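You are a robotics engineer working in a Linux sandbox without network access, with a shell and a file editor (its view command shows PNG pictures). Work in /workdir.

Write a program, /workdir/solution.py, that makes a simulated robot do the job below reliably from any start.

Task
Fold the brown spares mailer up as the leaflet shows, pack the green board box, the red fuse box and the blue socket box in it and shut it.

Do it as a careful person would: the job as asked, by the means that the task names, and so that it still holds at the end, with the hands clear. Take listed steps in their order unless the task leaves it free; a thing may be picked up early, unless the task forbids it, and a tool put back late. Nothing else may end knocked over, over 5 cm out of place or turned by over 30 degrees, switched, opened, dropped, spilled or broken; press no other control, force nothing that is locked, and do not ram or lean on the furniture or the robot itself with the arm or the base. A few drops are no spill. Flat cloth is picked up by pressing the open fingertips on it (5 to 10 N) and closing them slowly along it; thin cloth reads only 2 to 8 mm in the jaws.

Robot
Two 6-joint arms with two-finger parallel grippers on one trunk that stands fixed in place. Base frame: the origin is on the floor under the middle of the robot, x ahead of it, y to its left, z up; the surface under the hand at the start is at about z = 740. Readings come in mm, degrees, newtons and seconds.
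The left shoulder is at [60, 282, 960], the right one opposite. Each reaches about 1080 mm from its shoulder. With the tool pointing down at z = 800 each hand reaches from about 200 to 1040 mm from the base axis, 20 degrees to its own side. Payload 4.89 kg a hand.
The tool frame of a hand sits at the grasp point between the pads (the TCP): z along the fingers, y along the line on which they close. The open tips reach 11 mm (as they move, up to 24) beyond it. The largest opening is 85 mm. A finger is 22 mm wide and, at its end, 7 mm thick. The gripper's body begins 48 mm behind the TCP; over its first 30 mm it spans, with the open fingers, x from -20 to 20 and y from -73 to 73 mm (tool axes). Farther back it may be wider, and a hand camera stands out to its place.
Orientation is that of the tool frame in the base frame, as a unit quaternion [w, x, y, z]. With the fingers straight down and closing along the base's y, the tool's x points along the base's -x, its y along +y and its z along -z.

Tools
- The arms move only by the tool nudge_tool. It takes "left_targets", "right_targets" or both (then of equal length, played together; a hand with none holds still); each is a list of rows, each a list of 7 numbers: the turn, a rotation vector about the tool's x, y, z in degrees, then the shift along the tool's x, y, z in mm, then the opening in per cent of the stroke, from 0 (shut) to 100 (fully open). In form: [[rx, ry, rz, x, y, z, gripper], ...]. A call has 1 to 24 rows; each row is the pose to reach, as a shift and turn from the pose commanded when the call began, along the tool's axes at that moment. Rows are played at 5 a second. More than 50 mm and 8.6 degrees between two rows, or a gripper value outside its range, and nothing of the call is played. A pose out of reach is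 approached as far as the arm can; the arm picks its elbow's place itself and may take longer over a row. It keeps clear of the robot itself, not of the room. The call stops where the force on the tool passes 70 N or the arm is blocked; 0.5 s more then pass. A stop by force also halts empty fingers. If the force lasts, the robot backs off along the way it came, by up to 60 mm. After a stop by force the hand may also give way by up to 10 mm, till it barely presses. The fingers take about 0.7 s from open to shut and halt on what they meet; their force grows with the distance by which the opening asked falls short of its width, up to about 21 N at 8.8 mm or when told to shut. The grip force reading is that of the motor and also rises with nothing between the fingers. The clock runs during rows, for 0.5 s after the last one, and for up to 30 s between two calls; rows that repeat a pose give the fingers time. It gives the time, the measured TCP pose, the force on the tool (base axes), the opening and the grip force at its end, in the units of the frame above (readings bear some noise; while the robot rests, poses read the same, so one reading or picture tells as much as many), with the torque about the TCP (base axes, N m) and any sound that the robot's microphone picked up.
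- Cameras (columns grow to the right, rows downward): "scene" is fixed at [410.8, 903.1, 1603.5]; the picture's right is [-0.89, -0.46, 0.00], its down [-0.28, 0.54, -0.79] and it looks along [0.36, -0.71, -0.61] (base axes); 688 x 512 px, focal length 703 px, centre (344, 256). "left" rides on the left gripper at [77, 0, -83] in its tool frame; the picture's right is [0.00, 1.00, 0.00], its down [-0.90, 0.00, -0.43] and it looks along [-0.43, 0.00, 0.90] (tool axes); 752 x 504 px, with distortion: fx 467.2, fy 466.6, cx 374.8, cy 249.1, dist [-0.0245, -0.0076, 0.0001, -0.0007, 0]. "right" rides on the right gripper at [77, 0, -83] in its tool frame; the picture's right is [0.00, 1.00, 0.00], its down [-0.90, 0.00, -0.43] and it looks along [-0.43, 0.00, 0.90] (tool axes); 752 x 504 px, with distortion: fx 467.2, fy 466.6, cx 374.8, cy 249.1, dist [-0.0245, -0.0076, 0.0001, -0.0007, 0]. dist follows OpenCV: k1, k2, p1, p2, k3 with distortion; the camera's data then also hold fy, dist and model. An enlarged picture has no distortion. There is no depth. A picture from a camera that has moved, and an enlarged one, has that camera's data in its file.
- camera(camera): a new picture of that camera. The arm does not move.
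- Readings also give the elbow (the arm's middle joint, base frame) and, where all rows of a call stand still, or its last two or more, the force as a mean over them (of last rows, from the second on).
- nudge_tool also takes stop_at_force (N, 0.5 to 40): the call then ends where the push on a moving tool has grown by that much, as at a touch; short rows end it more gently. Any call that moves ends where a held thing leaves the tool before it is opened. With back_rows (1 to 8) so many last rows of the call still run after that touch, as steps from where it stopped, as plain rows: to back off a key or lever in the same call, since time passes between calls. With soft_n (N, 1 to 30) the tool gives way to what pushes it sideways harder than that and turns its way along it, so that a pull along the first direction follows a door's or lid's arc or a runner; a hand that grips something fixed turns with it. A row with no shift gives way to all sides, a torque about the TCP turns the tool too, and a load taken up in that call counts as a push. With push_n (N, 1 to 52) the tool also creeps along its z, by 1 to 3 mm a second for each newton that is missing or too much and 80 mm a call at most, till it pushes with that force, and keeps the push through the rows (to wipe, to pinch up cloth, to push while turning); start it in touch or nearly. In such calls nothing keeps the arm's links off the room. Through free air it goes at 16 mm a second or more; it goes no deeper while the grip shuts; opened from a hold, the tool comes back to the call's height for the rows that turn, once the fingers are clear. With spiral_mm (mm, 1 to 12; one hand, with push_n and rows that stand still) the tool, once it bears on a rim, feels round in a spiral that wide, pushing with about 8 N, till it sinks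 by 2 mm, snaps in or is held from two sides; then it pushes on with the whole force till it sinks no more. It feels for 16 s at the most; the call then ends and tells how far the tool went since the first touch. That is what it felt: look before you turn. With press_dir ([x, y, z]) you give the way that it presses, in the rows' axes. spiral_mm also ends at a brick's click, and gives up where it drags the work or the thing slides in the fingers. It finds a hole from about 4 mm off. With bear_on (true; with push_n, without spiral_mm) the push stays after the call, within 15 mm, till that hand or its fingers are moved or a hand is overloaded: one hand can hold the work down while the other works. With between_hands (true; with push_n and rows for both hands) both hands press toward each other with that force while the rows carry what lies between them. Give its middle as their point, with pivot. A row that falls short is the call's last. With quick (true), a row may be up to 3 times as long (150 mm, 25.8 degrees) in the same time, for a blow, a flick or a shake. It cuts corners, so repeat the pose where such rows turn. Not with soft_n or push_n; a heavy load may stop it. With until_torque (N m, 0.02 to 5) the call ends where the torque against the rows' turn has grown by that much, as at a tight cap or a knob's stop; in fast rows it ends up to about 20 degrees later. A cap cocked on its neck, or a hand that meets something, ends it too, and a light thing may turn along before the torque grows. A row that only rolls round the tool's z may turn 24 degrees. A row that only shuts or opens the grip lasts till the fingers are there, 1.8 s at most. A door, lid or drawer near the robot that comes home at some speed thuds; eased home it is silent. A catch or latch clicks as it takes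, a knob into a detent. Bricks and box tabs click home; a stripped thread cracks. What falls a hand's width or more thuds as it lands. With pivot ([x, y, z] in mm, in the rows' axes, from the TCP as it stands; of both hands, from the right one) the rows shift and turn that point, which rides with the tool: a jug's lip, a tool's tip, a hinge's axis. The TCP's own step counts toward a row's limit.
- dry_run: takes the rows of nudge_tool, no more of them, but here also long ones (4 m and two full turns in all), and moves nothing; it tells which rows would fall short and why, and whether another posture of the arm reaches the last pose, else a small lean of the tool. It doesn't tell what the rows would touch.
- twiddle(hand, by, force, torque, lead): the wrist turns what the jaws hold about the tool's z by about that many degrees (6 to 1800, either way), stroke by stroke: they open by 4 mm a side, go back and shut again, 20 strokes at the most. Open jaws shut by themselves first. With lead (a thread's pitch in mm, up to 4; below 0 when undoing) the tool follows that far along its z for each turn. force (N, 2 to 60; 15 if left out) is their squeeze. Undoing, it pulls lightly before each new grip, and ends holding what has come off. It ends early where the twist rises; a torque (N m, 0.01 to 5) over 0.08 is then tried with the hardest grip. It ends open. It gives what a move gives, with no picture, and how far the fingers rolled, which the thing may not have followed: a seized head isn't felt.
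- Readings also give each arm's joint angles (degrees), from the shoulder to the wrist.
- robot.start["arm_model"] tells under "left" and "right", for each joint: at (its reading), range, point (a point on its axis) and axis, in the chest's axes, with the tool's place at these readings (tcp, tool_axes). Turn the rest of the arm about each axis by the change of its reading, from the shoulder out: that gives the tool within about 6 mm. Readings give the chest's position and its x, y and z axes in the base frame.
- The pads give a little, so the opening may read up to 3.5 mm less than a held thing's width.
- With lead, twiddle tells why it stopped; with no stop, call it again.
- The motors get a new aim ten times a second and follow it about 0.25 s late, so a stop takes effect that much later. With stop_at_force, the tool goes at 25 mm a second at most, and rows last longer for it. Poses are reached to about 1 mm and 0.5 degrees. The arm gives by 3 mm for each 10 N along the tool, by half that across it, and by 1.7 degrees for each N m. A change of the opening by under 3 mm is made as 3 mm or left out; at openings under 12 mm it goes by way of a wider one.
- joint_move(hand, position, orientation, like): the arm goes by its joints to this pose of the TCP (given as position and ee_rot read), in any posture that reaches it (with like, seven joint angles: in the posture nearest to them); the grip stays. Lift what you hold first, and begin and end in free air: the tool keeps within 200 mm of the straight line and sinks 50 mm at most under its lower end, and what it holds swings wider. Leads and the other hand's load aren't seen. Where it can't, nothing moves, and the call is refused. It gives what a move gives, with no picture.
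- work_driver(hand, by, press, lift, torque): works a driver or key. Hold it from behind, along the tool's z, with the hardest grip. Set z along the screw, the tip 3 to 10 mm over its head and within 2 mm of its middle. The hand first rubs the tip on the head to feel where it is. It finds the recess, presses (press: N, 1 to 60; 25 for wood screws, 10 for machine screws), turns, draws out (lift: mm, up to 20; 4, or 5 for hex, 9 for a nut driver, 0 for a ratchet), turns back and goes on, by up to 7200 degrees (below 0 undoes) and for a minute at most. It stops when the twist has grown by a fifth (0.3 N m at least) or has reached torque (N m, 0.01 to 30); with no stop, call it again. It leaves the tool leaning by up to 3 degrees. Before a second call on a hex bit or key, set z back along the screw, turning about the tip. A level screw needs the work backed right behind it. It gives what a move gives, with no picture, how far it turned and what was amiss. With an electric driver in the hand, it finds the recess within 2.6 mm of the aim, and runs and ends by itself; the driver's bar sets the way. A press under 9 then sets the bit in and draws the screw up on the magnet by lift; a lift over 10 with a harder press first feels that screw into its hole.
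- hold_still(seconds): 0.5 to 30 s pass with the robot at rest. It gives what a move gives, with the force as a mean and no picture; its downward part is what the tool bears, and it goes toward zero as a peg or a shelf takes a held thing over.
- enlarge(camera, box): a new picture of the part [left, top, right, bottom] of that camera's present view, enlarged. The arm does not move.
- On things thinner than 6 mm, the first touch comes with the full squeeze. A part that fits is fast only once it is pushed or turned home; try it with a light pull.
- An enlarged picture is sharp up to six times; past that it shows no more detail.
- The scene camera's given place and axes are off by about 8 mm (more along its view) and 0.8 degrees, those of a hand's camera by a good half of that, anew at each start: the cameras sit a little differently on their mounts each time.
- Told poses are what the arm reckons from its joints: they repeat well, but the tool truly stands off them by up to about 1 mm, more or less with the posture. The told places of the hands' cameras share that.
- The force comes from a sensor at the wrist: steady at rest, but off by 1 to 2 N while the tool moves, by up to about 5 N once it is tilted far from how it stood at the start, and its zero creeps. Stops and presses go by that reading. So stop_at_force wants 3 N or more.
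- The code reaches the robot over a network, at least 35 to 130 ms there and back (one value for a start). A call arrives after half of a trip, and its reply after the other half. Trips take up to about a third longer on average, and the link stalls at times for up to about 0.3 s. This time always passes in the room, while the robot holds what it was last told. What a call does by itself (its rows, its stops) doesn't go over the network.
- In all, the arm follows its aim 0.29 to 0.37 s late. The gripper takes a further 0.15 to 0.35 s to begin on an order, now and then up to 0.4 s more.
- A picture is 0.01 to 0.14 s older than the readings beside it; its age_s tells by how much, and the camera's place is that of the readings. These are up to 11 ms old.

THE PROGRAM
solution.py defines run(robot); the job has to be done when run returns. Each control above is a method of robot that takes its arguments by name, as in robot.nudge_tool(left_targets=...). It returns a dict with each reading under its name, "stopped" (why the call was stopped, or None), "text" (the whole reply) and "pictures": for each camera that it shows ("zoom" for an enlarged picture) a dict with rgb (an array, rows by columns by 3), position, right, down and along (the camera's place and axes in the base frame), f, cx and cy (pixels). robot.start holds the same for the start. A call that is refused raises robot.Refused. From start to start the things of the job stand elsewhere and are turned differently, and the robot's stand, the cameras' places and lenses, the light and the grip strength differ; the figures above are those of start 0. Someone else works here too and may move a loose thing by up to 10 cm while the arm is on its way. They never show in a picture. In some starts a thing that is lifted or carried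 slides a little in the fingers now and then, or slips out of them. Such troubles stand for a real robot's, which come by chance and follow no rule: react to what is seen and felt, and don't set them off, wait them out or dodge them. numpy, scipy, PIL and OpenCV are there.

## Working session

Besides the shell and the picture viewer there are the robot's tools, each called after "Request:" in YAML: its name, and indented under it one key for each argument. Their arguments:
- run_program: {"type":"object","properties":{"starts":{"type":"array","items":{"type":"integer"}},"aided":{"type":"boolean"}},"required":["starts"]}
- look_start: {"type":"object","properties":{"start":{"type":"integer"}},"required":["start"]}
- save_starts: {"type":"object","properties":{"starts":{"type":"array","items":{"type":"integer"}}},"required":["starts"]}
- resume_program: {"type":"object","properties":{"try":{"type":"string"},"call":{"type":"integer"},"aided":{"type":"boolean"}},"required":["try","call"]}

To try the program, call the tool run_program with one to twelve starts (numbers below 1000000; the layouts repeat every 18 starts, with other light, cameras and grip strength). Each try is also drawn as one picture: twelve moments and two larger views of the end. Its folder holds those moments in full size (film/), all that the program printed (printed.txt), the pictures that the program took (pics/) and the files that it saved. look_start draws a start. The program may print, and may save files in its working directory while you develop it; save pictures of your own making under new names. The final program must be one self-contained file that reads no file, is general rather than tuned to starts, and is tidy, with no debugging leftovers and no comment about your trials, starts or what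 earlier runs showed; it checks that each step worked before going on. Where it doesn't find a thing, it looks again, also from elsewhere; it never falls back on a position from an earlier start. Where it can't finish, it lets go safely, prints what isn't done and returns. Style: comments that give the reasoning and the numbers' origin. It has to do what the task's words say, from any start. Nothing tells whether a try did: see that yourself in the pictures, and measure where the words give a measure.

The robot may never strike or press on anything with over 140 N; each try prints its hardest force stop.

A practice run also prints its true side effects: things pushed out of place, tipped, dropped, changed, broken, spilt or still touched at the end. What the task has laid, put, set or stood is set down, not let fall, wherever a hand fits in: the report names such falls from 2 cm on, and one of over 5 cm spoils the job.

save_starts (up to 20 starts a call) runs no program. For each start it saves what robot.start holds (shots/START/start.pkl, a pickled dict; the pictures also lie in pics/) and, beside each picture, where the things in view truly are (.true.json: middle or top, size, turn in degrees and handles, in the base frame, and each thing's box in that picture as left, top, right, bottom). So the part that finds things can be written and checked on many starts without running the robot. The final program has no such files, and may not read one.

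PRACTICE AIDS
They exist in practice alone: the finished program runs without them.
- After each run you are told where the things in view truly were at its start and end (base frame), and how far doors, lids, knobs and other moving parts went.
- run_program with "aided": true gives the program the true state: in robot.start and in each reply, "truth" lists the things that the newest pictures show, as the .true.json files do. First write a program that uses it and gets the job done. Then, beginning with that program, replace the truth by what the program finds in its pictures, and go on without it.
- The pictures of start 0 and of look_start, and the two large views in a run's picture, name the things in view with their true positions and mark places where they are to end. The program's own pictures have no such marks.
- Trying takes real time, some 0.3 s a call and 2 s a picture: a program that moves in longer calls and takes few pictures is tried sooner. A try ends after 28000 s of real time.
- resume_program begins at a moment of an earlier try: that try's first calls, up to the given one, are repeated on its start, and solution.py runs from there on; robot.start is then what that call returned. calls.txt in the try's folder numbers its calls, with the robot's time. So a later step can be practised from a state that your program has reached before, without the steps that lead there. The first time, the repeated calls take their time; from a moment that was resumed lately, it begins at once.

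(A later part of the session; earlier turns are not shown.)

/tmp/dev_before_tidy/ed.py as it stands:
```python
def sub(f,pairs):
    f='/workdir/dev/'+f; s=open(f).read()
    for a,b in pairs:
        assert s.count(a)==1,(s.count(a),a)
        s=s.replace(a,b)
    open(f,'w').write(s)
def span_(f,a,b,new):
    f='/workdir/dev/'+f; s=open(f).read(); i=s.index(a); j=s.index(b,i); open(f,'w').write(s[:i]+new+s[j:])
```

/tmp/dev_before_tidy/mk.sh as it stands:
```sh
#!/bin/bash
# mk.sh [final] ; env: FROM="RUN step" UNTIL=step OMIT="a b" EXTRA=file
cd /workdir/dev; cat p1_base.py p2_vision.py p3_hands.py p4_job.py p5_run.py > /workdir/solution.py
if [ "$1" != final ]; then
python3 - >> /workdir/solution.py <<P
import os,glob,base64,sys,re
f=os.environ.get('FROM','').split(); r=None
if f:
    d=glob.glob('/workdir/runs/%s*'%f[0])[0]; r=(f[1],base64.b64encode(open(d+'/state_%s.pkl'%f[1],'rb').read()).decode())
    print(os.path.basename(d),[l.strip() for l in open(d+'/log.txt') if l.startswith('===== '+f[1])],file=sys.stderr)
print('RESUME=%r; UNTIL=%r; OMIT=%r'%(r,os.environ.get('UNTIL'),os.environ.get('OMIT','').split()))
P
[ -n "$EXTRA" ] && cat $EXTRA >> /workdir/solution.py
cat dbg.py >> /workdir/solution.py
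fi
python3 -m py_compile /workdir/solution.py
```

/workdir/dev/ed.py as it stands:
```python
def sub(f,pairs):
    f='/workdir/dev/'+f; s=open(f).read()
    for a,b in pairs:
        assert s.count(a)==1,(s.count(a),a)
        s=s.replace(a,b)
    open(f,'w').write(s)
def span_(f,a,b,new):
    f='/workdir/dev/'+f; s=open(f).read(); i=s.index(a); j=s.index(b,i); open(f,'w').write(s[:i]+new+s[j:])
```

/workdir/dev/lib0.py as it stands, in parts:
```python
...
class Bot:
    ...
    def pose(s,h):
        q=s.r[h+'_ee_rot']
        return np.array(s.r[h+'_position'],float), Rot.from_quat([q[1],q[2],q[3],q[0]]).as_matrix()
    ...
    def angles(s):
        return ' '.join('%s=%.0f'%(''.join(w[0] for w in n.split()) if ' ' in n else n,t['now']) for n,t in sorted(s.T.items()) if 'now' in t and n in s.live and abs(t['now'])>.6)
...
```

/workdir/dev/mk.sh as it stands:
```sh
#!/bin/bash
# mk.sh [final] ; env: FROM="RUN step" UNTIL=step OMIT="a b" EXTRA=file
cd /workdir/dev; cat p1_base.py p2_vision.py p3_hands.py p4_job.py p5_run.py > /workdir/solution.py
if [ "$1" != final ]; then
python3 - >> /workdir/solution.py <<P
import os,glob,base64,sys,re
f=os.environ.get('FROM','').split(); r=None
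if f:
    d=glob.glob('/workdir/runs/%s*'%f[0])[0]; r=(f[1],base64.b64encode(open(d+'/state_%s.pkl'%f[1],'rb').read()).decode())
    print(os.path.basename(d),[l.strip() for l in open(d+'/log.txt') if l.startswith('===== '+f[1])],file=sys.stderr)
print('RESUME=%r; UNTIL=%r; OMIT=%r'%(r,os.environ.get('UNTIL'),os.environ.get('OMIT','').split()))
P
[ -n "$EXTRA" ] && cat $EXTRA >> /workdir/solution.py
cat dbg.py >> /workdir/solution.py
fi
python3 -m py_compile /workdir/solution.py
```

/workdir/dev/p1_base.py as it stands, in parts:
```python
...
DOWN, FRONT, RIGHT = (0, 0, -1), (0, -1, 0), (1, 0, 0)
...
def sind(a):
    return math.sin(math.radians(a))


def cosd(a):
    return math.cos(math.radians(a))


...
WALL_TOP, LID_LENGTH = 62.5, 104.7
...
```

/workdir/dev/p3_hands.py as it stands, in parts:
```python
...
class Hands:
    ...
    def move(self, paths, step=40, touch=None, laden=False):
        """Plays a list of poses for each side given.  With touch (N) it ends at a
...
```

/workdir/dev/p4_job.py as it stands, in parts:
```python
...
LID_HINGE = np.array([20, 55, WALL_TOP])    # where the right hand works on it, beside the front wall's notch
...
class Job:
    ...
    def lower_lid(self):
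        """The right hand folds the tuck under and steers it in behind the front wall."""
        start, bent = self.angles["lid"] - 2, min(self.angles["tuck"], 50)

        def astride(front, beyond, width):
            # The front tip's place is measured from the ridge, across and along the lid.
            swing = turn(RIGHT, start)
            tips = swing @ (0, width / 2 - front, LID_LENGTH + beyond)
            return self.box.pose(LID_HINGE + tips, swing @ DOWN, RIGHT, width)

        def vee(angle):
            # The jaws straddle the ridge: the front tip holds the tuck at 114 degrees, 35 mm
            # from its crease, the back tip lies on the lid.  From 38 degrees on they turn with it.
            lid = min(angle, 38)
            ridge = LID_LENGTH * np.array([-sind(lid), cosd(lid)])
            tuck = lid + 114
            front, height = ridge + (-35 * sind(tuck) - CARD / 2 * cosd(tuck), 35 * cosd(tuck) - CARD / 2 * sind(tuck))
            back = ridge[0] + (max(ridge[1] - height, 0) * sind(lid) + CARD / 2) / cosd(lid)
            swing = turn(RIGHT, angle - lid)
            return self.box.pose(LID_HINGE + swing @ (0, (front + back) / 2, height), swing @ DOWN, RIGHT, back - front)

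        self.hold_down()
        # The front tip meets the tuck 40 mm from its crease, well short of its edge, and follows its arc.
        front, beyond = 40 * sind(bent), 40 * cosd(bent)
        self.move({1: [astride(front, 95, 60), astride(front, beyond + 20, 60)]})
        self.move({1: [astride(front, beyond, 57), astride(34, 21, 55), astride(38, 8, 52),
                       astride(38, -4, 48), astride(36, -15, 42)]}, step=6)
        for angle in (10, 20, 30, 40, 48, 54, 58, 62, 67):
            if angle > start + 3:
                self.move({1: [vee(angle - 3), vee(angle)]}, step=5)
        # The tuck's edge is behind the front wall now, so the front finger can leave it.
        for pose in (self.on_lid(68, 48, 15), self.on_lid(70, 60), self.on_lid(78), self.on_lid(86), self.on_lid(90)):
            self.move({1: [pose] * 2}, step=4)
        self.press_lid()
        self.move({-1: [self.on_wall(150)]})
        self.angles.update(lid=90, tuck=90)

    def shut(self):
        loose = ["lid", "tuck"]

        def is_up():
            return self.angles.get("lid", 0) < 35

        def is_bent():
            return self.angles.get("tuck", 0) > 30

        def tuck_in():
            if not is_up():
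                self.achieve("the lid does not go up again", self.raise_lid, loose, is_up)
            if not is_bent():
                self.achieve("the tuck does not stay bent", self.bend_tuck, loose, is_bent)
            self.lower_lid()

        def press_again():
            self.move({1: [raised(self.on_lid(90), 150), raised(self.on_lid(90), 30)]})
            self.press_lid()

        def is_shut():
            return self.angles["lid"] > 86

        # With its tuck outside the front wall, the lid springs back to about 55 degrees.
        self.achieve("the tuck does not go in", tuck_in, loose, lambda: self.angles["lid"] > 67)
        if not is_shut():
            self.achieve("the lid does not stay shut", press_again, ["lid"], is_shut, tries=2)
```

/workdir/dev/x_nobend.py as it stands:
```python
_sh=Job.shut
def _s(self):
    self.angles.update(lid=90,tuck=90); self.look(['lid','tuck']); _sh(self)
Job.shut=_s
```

```bash
cd /workdir; cat > /tmp/e.py <<'E'
exec(open('/workdir/dev/ed.py').read())
span_('p4_job.py','        start, bent = self.angles["lid"] - 2','        def vee(angle):','''        def astride(front, beyond, width):
            # The front tip's place is measured from the ridge of the upright lid.
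            return self.box.pose(LID_HINGE + (0, width / 2 - front, LID_LENGTH + beyond), DOWN, RIGHT, width)

''')
span_('p4_job.py','        front, beyond = 40 * sind(bent)','''        # The tuck's edge is behind the front wall now''','''        ahead = LID_LENGTH * sind(self.angles["lid"])
        front, beyond = ahead + 40 * sind(self.angles["tuck"]), 40 * cosd(self.angles["tuck"])
        self.move({1: [astride(front, 95, 60), astride(front, beyond + 20, 60)]})
        self.move({1: [astride(front, beyond, 57), astride(35 + ahead / 2, 19, 55), astride(38 + ahead / 4, 8, 52),
                       astride(38, -4, 48), astride(36, -15, 42)]}, step=6)
        for angle in (10, 20, 30, 40, 48, 54, 58, 62, 67):
            self.move({1: [vee(angle - 3), vee(angle)]}, step=5)
''')
sub('p4_job.py',[('self.angles.get("lid", 0) < 35','self.angles.get("lid", 0) < 15'),
('lambda: self.angles["lid"] > 67)','lambda: self.angles["lid"] > 67, tries=4)'),
('''"""The right hand folds the tuck under and steers it in behind the front wall."""

''','''"""The right hand folds the tuck under and steers it in behind the front wall."""
''') if '''behind the front wall."""

        def astride''' in open('/workdir/dev/p4_job.py').read() else ('def is_up():','def is_up():')])
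E
python3 /tmp/e.py; awk 'length>120' dev/p*.py; sed -n '/def lower_lid/,/def shut/p' dev/p4_job.py; EXTRA=/workdir/dev/x_nobend.py FROM="065_start7021 shut" dev/mk.sh
```

```text
    def lower_lid(self):
        """The right hand folds the tuck under and steers it in behind the front wall."""
        def astride(front, beyond, width):
            # The front tip's place is measured from the ridge of the upright lid.
            return self.box.pose(LID_HINGE + (0, width / 2 - front, LID_LENGTH + beyond), DOWN, RIGHT, width)

        def vee(angle):
            # The jaws straddle the ridge: the front tip holds the tuck at 114 degrees, 35 mm
            # from its crease, the back tip lies on the lid.  From 38 degrees on they turn with it.
            lid = min(angle, 38)
            ridge = LID_LENGTH * np.array([-sind(lid), cosd(lid)])
            tuck = lid + 114
            front, height = ridge + (-35 * sind(tuck) - CARD / 2 * cosd(tuck), 35 * cosd(tuck) - CARD / 2 * sind(tuck))
            back = ridge[0] + (max(ridge[1] - height, 0) * sind(lid) + CARD / 2) / cosd(lid)
            swing = turn(RIGHT, angle - lid)
            return self.box.pose(LID_HINGE + swing @ (0, (front + back) / 2, height), swing @ DOWN, RIGHT, back - front)

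        self.hold_down()
        # The front tip meets the tuck 40 mm from its crease, well short of its edge, and follows its arc.
        ahead = LID_LENGTH * sind(self.angles["lid"])
        front, beyond = ahead + 40 * sind(self.angles["tuck"]), 40 * cosd(self.angles["tuck"])
        self.move({1: [astride(front, 95, 60), astride(front, beyond + 20, 60)]})
        self.move({1: [astride(front, beyond, 57), astride(35 + ahead / 2, 19, 55), astride(38 + ahead / 4, 8, 52),
                       astride(38, -4, 48), astride(36, -15, 42)]}, step=6)
        for angle in (10, 20, 30, 40, 48, 54, 58, 62, 67):
            self.move({1: [vee(angle - 3), vee(angle)]}, step=5)
        # The tuck's edge is behind the front wall now, so the front finger can leave it.
        for pose in (self.on_lid(68, 48, 15), self.on_lid(70, 60), self.on_lid(78), self.on_lid(86), self.on_lid(90)):
            self.move({1: [pose] * 2}, step=4)
        self.press_lid()
        self.move({-1: [self.on_wall(150)]})
        self.angles.update(lid=90, tuck=90)

    def shut(self):
065_start7021 ['===== shut after call 263']
```

Request:
resume_program:
  try: "065_start7021"
  call: 296
  aided: true

```text
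start 7021: the program ran to its end; ended at 788 s after 42 calls; force stops 0; side effects: none; picture: runs/076_start7021/film.png
truly, at the start (base frame, mm): brown spares mailer middle [819.0, 4.0, 741.0], turned 64.0 degrees; green board box middle [960.0, 376.0, 748.0], turned -15.0 degrees; brown spares mailer inside top [816.0, 5.0, 743.0], turned 64.0 degrees; red fuse box middle [876.0, -273.0, 748.0], turned 96.0 degrees; blue socket box middle [1006.0, -285.0, 748.0], turned -73.0 degrees; brown spares mailer right lid wing middle [715.0, 171.0, 741.0], turned to 0.0 degrees (shut 90.0, open 0.0); brown spares mailer right back ear middle [795.0, 142.0, 741.0], turned to 0.0 degrees (shut 90.0, open 0.0); brown spares mailer left inner wall middle [735.0, -168.0, 741.0], turned to 0.0 degrees (shut 90.0, open 0.0); brown spares mailer tuck flap middle [598.0, 113.0, 741.0], turned to -0.0 degrees (shut 90.0, open 0.0); brown spares mailer left wall top middle [749.0, -138.0, 741.0], turned to 0.0 degrees (shut 90.0, open 0.0); brown spares mailer lid middle [669.0, 78.0, 741.0], turned to -0.0 degrees (shut 90.0, open 0.0); brown spares mailer left back ear middle [694.0, -62.0, 741.0], turned to 0.0 degrees (shut 90.0, open 0.0); brown spares mailer right inner wall middle [904.0, 175.0, 741.0], turned to 0.0 degrees (shut 90.0, open 0.0); brown spares mailer left outer wall middle [764.0, -108.0, 741.0], turned to -0.0 degrees (shut 90.0, open 0.0); brown spares mailer right wall top middle [889.0, 145.0, 741.0], turned to 0.0 degrees (shut 90.0, open 0.0); brown spares mailer left lid wing middle [623.0, -16.0, 741.0], turned to 0.0 degrees (shut 90.0, open 0.0)
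truly, at the end (base frame, mm): brown spares mailer right wall top middle [663.0, -94.0, 803.0], turned to 81.3 degrees (shut 90.0, open 0.0); brown spares mailer left wall top middle [665.0, 86.0, 803.0], turned to 82.0 degrees (shut 90.0, open 0.0); brown spares mailer right lid wing middle [664.0, -83.0, 778.0], turned to 97.1 degrees (shut 90.0, open 0.0); brown spares mailer right outer wall middle [663.0, -97.0, 772.0], turned to 89.6 degrees (shut 90.0, open 0.0); brown spares mailer left lid wing middle [666.0, 75.0, 778.0], turned to 97.8 degrees (shut 90.0, open 0.0); brown spares mailer right inner wall middle [663.0, -90.0, 774.0], turned to 97.9 degrees (shut 90.0, open 0.0); brown spares mailer left outer wall middle [665.0, 90.0, 772.0], turned to 89.6 degrees (shut 90.0, open 0.0); brown spares mailer left inner wall middle [665.0, 83.0, 773.0], turned to 97.3 degrees (shut 90.0, open 0.0); brown spares mailer lid middle [664.0, -4.0, 800.0], turned to 91.3 degrees (shut 90.0, open 0.0); brown spares mailer front wall middle [610.0, -3.0, 772.0], turned to 89.2 degrees (shut 90.0, open 0.0); brown spares mailer tuck flap middle [613.0, -3.0, 771.0], turned to 88.3 degrees (shut 90.0, open 0.0); brown spares mailer back wall middle [717.0, -4.0, 772.0], turned to 91.2 degrees (shut 90.0, open 0.0)
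truly, parts that move: brown spares mailer right lid wing turns from 90 (shut) to 0 (open) degrees: 0 at the start, 0 to 97.2 on the way, 97.1 at the end; brown spares mailer right back ear turns from 90 (shut) to 0 (open) degrees: 0 at the start, 0 to 89.5 on the way, 89.5 at the end; brown spares mailer left inner wall turns from 90 (shut) to 0 (open) degrees: 0 at the start, 0 to 97.5 on the way, 97.3 at the end; brown spares mailer tuck flap turns from 90 (shut) to 0 (open) degrees: -0 at the start, -0 to 116 on the way, 88.3 at the end; brown spares mailer left wall top turns from 90 (shut) to 0 (open) degrees: 0 at the start, 0 to 82 on the way, 82 at the end; brown spares mailer lid turns from 90 (shut) to 0 (open) degrees: -0 at the start, -21.6 to 91.3 on the way, 91.3 at the end; brown spares mailer left back ear turns from 90 (shut) to 0 (open) degrees: 0 at the start, 0 to 90 on the way, 89.5 at the end; brown spares mailer right inner wall turns from 90 (shut) to 0 (open) degrees: 0 at the start, 0 to 98 on the way, 97.9 at the end
The mailer is folded, packed and shut.
```

```bash
cd /workdir; grep -v "raise_lid\|press_lid\|look:" $(ls -d runs/* | tail -1)/log.txt | sed 's/ [GRB]([^)]*) //g; s/STOP stopped in row//' | cut -c1-135
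```

```text
===== shut after call 263
SEE fit 0.98 at 664 -1 -90.8 err [0.1 0.6] -0.2 lid=54 tuck=49 |  t0.4
267 hold_down:1382 |l -98 0 70 F0 -1 0 w70.4 g0.1 | M 0 1 1 y-0.2 t0|
268 hold_down:1383 |l -100 1 59 F-1 -1 11 w72.8 g3.7 | M 1 1 1 y-0.2 t0|
SEE fit 0.99 at 664 -2 -91.2 err [ 0.9 -0.4] 0.2 lid=-6 tuck=46 | lfe=90 rfe=90 t0.4
279 hold_down:1382 |l -99 -1 70 F0 -1 0 w70.4 g0.0 | M 1 -0 1 y0.2 t0|lbe=90
280 hold_down:1383 |l -99 1 60 F0 -3 14 w69.6 g6.1 | M 1 -0 1 y0.2 t0|
281 lower_lid:1432 |l -99 0 59 F-2 -1 11 w71.6 g3.9|r 20 67 215 F0 -1 0 w60.0 g0.0 | M 1 -1 1 y0.2 t0|
282 lower_lid:1433 |l -99 0 60 F-1 -1 11 w71.6 g4.0|r 20 39 155 F1 -2 5 w42.4 g1.8 | M 1 -1 1 y0.2 t0|lid=9 tf=110
283 lower_lid:1436 |l -99 0 59 F-2 -1 11 w71.6 g3.6|r 20 24 147 F0 -2 4 w34.0 g1.0 | M 1 -1 1 y0.2 t0|lid=16 tf=116
284 lower_lid:1436 |l -99 0 60 F-2 -1 11 w71.6 g3.5|r 20 11 138 F0 -4 6 w34.4 g1.6 | M 1 -1 1 y0.2 t0|lid=26
285 lower_lid:1436 |l -99 0 60 F-1 -1 11 w71.6 g3.9|r 20 0 126 F1 -4 4 w38.4 g1.7 | M 1 -1 1 y0.2 t0|bw=89 lid=36
286 lower_lid:1436 |l -99 0 60 F0 -1 11 w71.6 g3.5|r 20 -7 113 F1 -3 3 w42.0 g1.4 | M 2 -0 1 y0.2 t0|lid=45
287 lower_lid:1436 |l -99 0 60 F-1 -1 11 w71.6 g4.1|r 20 -14 103 F-1 -4 3 w42.0 g2.4 | M 2 -0 1 y0.2 t0|lid=52
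288 lower_lid:1436 |l -99 0 60 F-1 -1 11 w71.6 g3.1|r 20 -17 97 F0 -4 3 w42.0 g1.4 | M 2 -0 1 y0.2 t0|lid=54
289 lower_lid:1436 |l -99 0 60 F-1 -1 11 w71.6 g3.6|r 20 -19 91 F-1 -3 2 w42.0 g1.4 | M 2 -0 1 y0.2 t0|lid=58
290 lower_lid:1436 |l -99 0 60 F0 -1 11 w71.6 g3.0|r 20 -21 86 F-1 -3 2 w42.4 g1.8 | M 2 -0 1 y0.2 t0|lid=61
291 lower_lid:1436 |l -99 0 60 F-1 -1 11 w71.6 g3.2|r 20 -23 80 F0 -5 3 w42.4 g1.8 | M 2 -0 1 y0.2 t0|lid=65
292 lower_lid:1439 |l -99 0 60 F-1 -1 11 w71.6 g3.4|r 20 -26 82 F-3 1 2 w48.8 g1.3 | M 2 -0 1 y0.2 t0|tf=104
293 lower_lid:1439 |l -99 0 60 F-1 -1 11 w71.6 g3.9|r 20 -33 87 F0 2 1 w61.6 g2.4 | M 2 -0 1 y0.2 t0|
294 lower_lid:1439 |l -99 0 60 F-1 -2 11 w71.6 g3.9|r 20 -42 79 F0 2 2 w76.4 g1.7 | M 2 -0 1 y0.2 t0|lid=73 tf=102
295 lower_lid:1439 |l -99 0 60 F-1 -1 11 w71.6 g3.7|r 20 -45 70 F0 0 3 w76.0 g1.7 | M 2 -0 1 y0.2 t0|lid=83 tf=96
296 lower_lid:1439 |l -99 0 60 F0 -1 11 w71.6 g3.8|r 20 -46 65 F1 -1 4 w76.0 g1.5 | M 2 -0 1 y0.2 t0|lid=87 tf=92
301 lower_lid:1441 |l -99 -1 144 F0 -1 -1 w70.0 g0.1 | M 2 -0 1 y0.2 t0|  3 (left hand): the held thing left the tool; the comman
302 lower_lid:1441 |l -99 0 212 F0 -1 -1 w69.6 g0.1|r 20 -44 214 F0 -1 0 w75.6 g0.0 | M 2 -0 1 y0.2 t0|
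SEE fit 0.88 at 663 -3 -90.7 err [0.8 0.7] -0.3 lid=78 tuck=93 |  t0.3
FLAP lid 92 91.3 True
END 305
```

```bash
cd /workdir; ls; ls dev; ls runs | tail -5; wc -l dev/p*.py; cat dev/mk.sh
```

```text
__pycache__
dev
pics
runs
shots
solution.py
start0
dbg.py
e1.py
e2.py
ed.py
f.sh
final_v1.py
final_v2.py
g.sh
geo.py
ik.py
inside.py
l.sh
lay.py
lib0.py
lib1.py
m.py
marg.py
mk.sh
mockpark.py
off.py
p1_base.py
p2_vision.py
p3_hands.py
p4_job.py
p5_run.py
peek.py
rebuild.py
roll.py
roll2.py
s1.py
s2.py
sheet.py
sum.py
util.py
vis.py
x_nobend.py
072_start7021
073_start7021
074_start7021
075_start7021
076_start7021
  163 dev/p1_base.py
  314 dev/p2_vision.py
  128 dev/p3_hands.py
  865 dev/p4_job.py
   22 dev/p5_run.py
   16 dev/peek.py
 1508 total
#!/bin/bash
# mk.sh [final] ; env: FROM="RUN step" UNTIL=step OMIT="a b" EXTRA=file
cd /workdir/dev; cat p1_base.py p2_vision.py p3_hands.py p4_job.py p5_run.py > /workdir/solution.py
if [ "$1" != final ]; then
python3 - >> /workdir/solution.py <<P
import os,glob,base64,sys,re
f=os.environ.get('FROM','').split(); r=None
if f:
    d=glob.glob('/workdir/runs/%s*'%f[0])[0]; r=(f[1],base64.b64encode(open(d+'/state_%s.pkl'%f[1],'rb').read()).decode())
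    print(os.path.basename(d),[l.strip() for l in open(d+'/log.txt') if l.startswith('===== '+f[1])],file=sys.stderr)
print('RESUME=%r; UNTIL=%r; OMIT=%r'%(r,os.environ.get('UNTIL'),os.environ.get('OMIT','').split()))
P
[ -n "$EXTRA" ] && cat $EXTRA >> /workdir/solution.py
cat dbg.py >> /workdir/solution.py
fi
python3 -m py_compile /workdir/solution.py
```

```bash
cd /workdir; cat dev/p1_base.py; cat dev/p3_hands.py
```

```text
"""Fold the spares mailer, pack three boxes in it and shut it.

Flat card cannot be pinched off a bench, so the blank is slid to the bench's
front edge, where a finger gets under its panels.  One hand holds while the
other folds.  Card springs back to a good half of the angle it was held at, so
whatever must stand by itself is overfolded and held for some seconds.

Lengths are in mm, angles in degrees.  The mailer's frame has its origin on the
bench under the middle of the floor panel, X to the right along the long walls,
Y toward the lid and Z up.  A side is +1 (right) or -1 (left); each hand works
on its own side, so most moves are written once and mirrored.
"""
import math
import re
from collections import namedtuple
from contextlib import suppress
from functools import partial

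import cv2
import numpy as np
from scipy.optimize import least_squares
from scipy.spatial.transform import Rotation

BENCH_Z = 740.0                      # from the robot's description
SIDES = (-1, 1)
HAND = {-1: "left", 1: "right"}
DOWN, FRONT, RIGHT = (0, 0, -1), (0, -1, 0), (1, 0, 0)
OPEN = 85.0                          # the jaws' stroke


class GiveUp(Exception):
    """A step failed and cannot be mended."""


# ------------------------------------------------------------------ geometry

def sind(a):
    return math.sin(math.radians(a))


def cosd(a):
    return math.cos(math.radians(a))


def wrap(a, period=360):
    return (a + period / 2) % period - period / 2


def unit(v):
    v = np.asarray(v, float)
    return v / np.linalg.norm(v, axis=-1, keepdims=True)


def turn(axis, angle):
    return cv2.Rodrigues(unit(axis) * math.radians(angle))[0]


def lean(side, angle):
    """Direction of fingers whose wrist leans out to that side."""
    return np.array([-side * sind(angle), 0, -cosd(angle)])


def tip_reach(width):
    """How far the tips stand beyond the TCP: 24 mm shut, 11 mm open, on a 57 mm link."""
    return math.sqrt(57 ** 2 - (width / 2 - 6) ** 2) - 32.7


Pose = namedtuple("Pose", "tcp axes width")


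class Frame:
    """A place and heading on the bench."""

    def __init__(self, x, y, yaw):
        self.x, self.y, self.yaw = float(x), float(y), float(yaw)
        self.origin = np.array([x, y, BENCH_Z], float)
        self.axes = turn((0, 0, 1), yaw)

    def world(self, points):
        return np.asarray(points, float) @ self.axes.T + self.origin

    def local(self, points):
        return (np.asarray(points, float) - self.origin) @ self.axes

    def moved(self, dx, dy, dyaw=0):
        return Frame(*self.world((dx, dy, 0))[:2], self.yaw + dyaw)

    def pose(self, tip, along, camera=FRONT, width=0):
        """Hand pose from the point between the fingertips, the fingers'
        direction and the side on which the hand's camera stands out."""
        z = unit(along)
        x = unit(np.asarray(camera, float) - z * (z @ camera))
        axes = self.axes @ np.column_stack([x, np.cross(z, x), z])
        return Pose(self.world(tip) - axes[:, 2] * tip_reach(width), axes, width)


# --------------------------------------------------------------- the mailer
# The die-cut's outline and creases, measured in pictures of the flat blank.

CARD = 3.0                           # thickness; creases hinge in its middle
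WALL_Y, SIDE_X, EAR_X, WING_X = 54.0, 93.0, 90.0, 82.0
WALL_TOP, LID_LENGTH = 62.5, 104.7
BALANCE_Y = 56.0                     # centre of the flat blank's area

Panel = namedtuple("Panel", "parent crease axis outline")


def rectangle(x0, x1, y0, y1):
    return [(x0, y0), (x1, y0), (x1, y1), (x0, y1)]


def die_cut():
    """The panels by name, each after the one it hangs on."""
    tuck = [(78.5, 219.7), (78.5, 256), (75.8, 266), (68.5, 273.3), (58.5, 276)]
    ear = [(90, 57.5), (138, 57), (140.5, 60), (140.5, 98), (115, 112), (90, 113)]
    wing = [(82, 117.5), (97, 121), (110, 130), (122, 143), (135, 164), (135, 195), (82, 213)]
    panels = {
        "floor": Panel(None, None, None, rectangle(-93, 93, -54, 54)),
        "front": Panel("floor", (0, -54), (-1, 0, 0), rectangle(-90.5, 90.5, -115, -54)),
        "back": Panel("floor", (0, 54), (1, 0, 0), rectangle(-90.5, 90.5, 54, 115)),
        "lid": Panel("back", (0, 115), (1, 0, 0), rectangle(-82.5, 82.5, 115, 219.7)),
        "tuck": Panel("lid", (0, 219.7), (1, 0, 0), tuck + [(-x, y) for x, y in tuck[::-1]]),
    }
    for side in SIDES:
        for name, parent, outline in (
                ("front ear", "front", [(x, -y) for x, y in ear]),
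                ("back ear", "back", ear),
                ("outer", "floor", rectangle(93, 154.3, -55, 55)),
                ("top", ("outer", side), rectangle(154.3, 161.1, -54, 54)),
                ("inner", ("top", side), [(161.1, -52.5), (221, -49), (221, 49), (161.1, 52.5)]),
                ("wing", "lid", wing)):
            panels[name, side] = Panel(parent, (side * outline[0][0], 0), (0, -side, 0),
                                       [(side * x, y) for x, y in outline])
    return panels


PANELS = die_cut()


def folded(frame, angles):
    """Each panel's (axes, origin) in the base frame with the creases at these angles."""
    places = {}
    for name, panel in PANELS.items():
        if panel.parent is None:
            places[name] = frame.axes, frame.world((0, 0, CARD / 2))
            continue
        axes, origin = places[panel.parent]
        crease = np.array([*panel.crease, 0])
        bend = turn(panel.axis, angles.get(name, 0))
        places[name] = axes @ bend, origin + axes @ (crease - bend @ crease)
    return places


# Colours are told by differences of the logs of red, green and blue, which shade leaves
# alone: the weights, the value that the colour gives, and a test that rules others out.
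Colour = namedtuple("Colour", "weights contrast foreign limit")
BROWN = Colour((1, 0, -1), 0.41, (1, 0, -1), 0.75)

Item = namedtuple("Item", "name size colour")       # size: length, width and height as it lies
GREEN = Item("green board box", (75, 46, 16), Colour((-1, 1, 0), 0.8, (0, -1, 1), -0.05))
RED = Item("red fuse box", (50, 34, 16), Colour((1, -1.5, 0.5), 1.0, (0, 1, -1), 0.4))
BLUE = Item("blue socket box", (55, 36, 16), Colour((-1, 0, 1), 0.9, (0, 1, -1), 0.0))
ITEMS = (GREEN, RED, BLUE)


# -------------------------------------------------------------------- moving

class Blocked(Exception):
    """A move met something that it should not have."""


def between(a, b, part):
    swing = Rotation.from_matrix(a.axes.T @ b.axes).as_rotvec()
    return Pose(a.tcp + (b.tcp - a.tcp) * part, a.axes @ cv2.Rodrigues(swing * part)[0], b.width)


def apart(a, b):
    """Distance and angle between two poses."""
    return np.linalg.norm(b.tcp - a.tcp), math.degrees(Rotation.from_matrix(a.axes.T @ b.axes).magnitude())


def jaws(pose, width):
    """The same wrist pose with another opening."""
    return pose._replace(width=width)


def backed(pose, distance):
    return pose._replace(tcp=pose.tcp - pose.axes[:, 2] * distance)


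def raised(pose, height):
    return pose._replace(tcp=pose.tcp + (0, 0, height))


class Hands:
    """Moves the arms through absolute poses.  The robot wants each row relative to the
    pose last commanded, which in contact is not the one measured, so that is tracked."""

    def __init__(self, robot):
        self.robot = robot
        self.reply = robot.start
        self.aims = {side: self.pose(side) for side in SIDES}
        self.mounts = {side: np.zeros(6) for side in SIDES}
        self.heard = ""

    def pose(self, side):
        name = HAND[side]
        w, x, y, z = self.reply[name + "_ee_rot"]
        return Pose(np.array(self.reply[name + "_position"], float),
                    Rotation.from_quat([x, y, z, w]).as_matrix(),
                    min(max(self.reply[name + "_grip_width"], 0), OPEN))

    def squeeze(self, side):
        return self.reply[HAND[side] + "_finger_force"]

    def support(self, side):
        """The upward force on that hand."""
        return self.reply[HAND[side] + "_wrist_force"][2]

    def rows(self, side, poses):
        aim = self.aims[side]
        return [[*Rotation.from_matrix(aim.axes.T @ pose.axes).as_rotvec(degrees=True).tolist(),
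                 *((pose.tcp - aim.tcp) @ aim.axes).tolist(), float(100 * pose.width / OPEN)]
                for pose in poses]

    def divided(self, paths, step):
        """The paths cut into rows of at most step mm and 8 degrees, in time with each other."""
        tracks = {side: [self.aims[side]] for side in paths}
        for i in range(max(map(len, paths.values()))):
            legs = {side: (tracks[side][-1], path[min(i, len(path) - 1)]) for side, path in paths.items()}
            gaps = np.array([apart(*leg) for leg in legs.values()])
            count = max(1, math.ceil((gaps / (step, 8)).max() - 1e-6))
            for side, leg in legs.items():
                tracks[side] += [between(*leg, (k + 1) / count) for k in range(count)]
        return {side: track[1:] for side, track in tracks.items()}

    def move(self, paths, step=40, touch=None, laden=False):
        """Plays a list of poses for each side given.  With touch (N) it ends at a
        contact and returns whether there was one; else a contact raises Blocked."""
        tracks = self.divided(paths, step)
        options = {"stop_at_force": touch} if touch else {}
        while any(tracks.values()):
            played = {side: track[:24] for side, track in tracks.items()}
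            self.reply = self.robot.nudge_tool(
                **{HAND[side] + "_targets": self.rows(side, poses) for side, poses in played.items()}, **options)
            self.heard += " ".join(re.findall(r"heard:.*", self.reply["text"]))
            stopped = "a pose is out of reach" if "out of reach" in self.reply["text"] else self.reply["stopped"]
            if not stopped:
                self.aims.update({side: poses[-1] for side, poses in played.items()})
                tracks = {side: track[24:] for side, track in tracks.items()}
                continue
            # A stop makes both hands aim at where they are, so one that pressed lets up.
            intended, self.aims = self.aims, {s: jaws(self.pose(s), self.aims[s].width) for s in SIDES}
            if touch and "force" in stopped:
                return True
            if laden or "left the tool" not in stopped:
                raise Blocked(stopped)
            # Card that slides off a finger counts as a lost hold: carry on from the next row.
            lags = sum(np.array([np.dot(apart(self.aims[side], pose), (1, 2)) for pose in poses])
                       for side, poses in played.items())
            rest = min(int(np.argmin(lags)) + 1, len(lags) - 1)
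            tracks = self.divided({s: tracks[s][rest:] if s in tracks else [intended[s]] for s in SIDES}, 40)
        return False

    def reaches(self, side, poses):
        reply = self.robot.dry_run(**{HAND[side] + "_targets": self.rows(side, poses)})
        return "every row is in reach" in reply["text"]

    def wait(self, seconds):
        self.reply = self.robot.hold_still(seconds=seconds)

    def view(self, side):
        """A picture from that hand, which hangs in free air, where its aim can be checked."""
        pose = self.pose(side)
        if np.any(np.array(apart(pose, self.aims[side])) > (1.5, 0.7)):
            self.aims[side] = jaws(pose, self.aims[side].width)
        picture = self.robot.camera(camera=HAND[side])["pictures"][HAND[side]]
        return View(picture, pose, self.mounts[side])

    def let_go(self):
        """Opens the fingers a little and draws them back, whatever they were doing."""
        for side in SIDES:
            # Jaws that squeeze something wider than any card hold a box: that is set down first.
            if self.squeeze(side) > 3 and self.pose(side).width > max(30, self.aims[side].width + 1.5):
                with suppress(Blocked):
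                    self.move({side: [raised(self.aims[side], -100)]}, step=3, touch=4, laden=True)
            pose = self.pose(side)
            loose = jaws(pose, min(pose.width + 16, OPEN))
            if pose.tcp[2] < BENCH_Z + 240:
                with suppress(Blocked):
                    self.move({side: [loose] * 4 + [backed(loose, 80), raised(backed(loose, 80), 60)]}, step=15)
```

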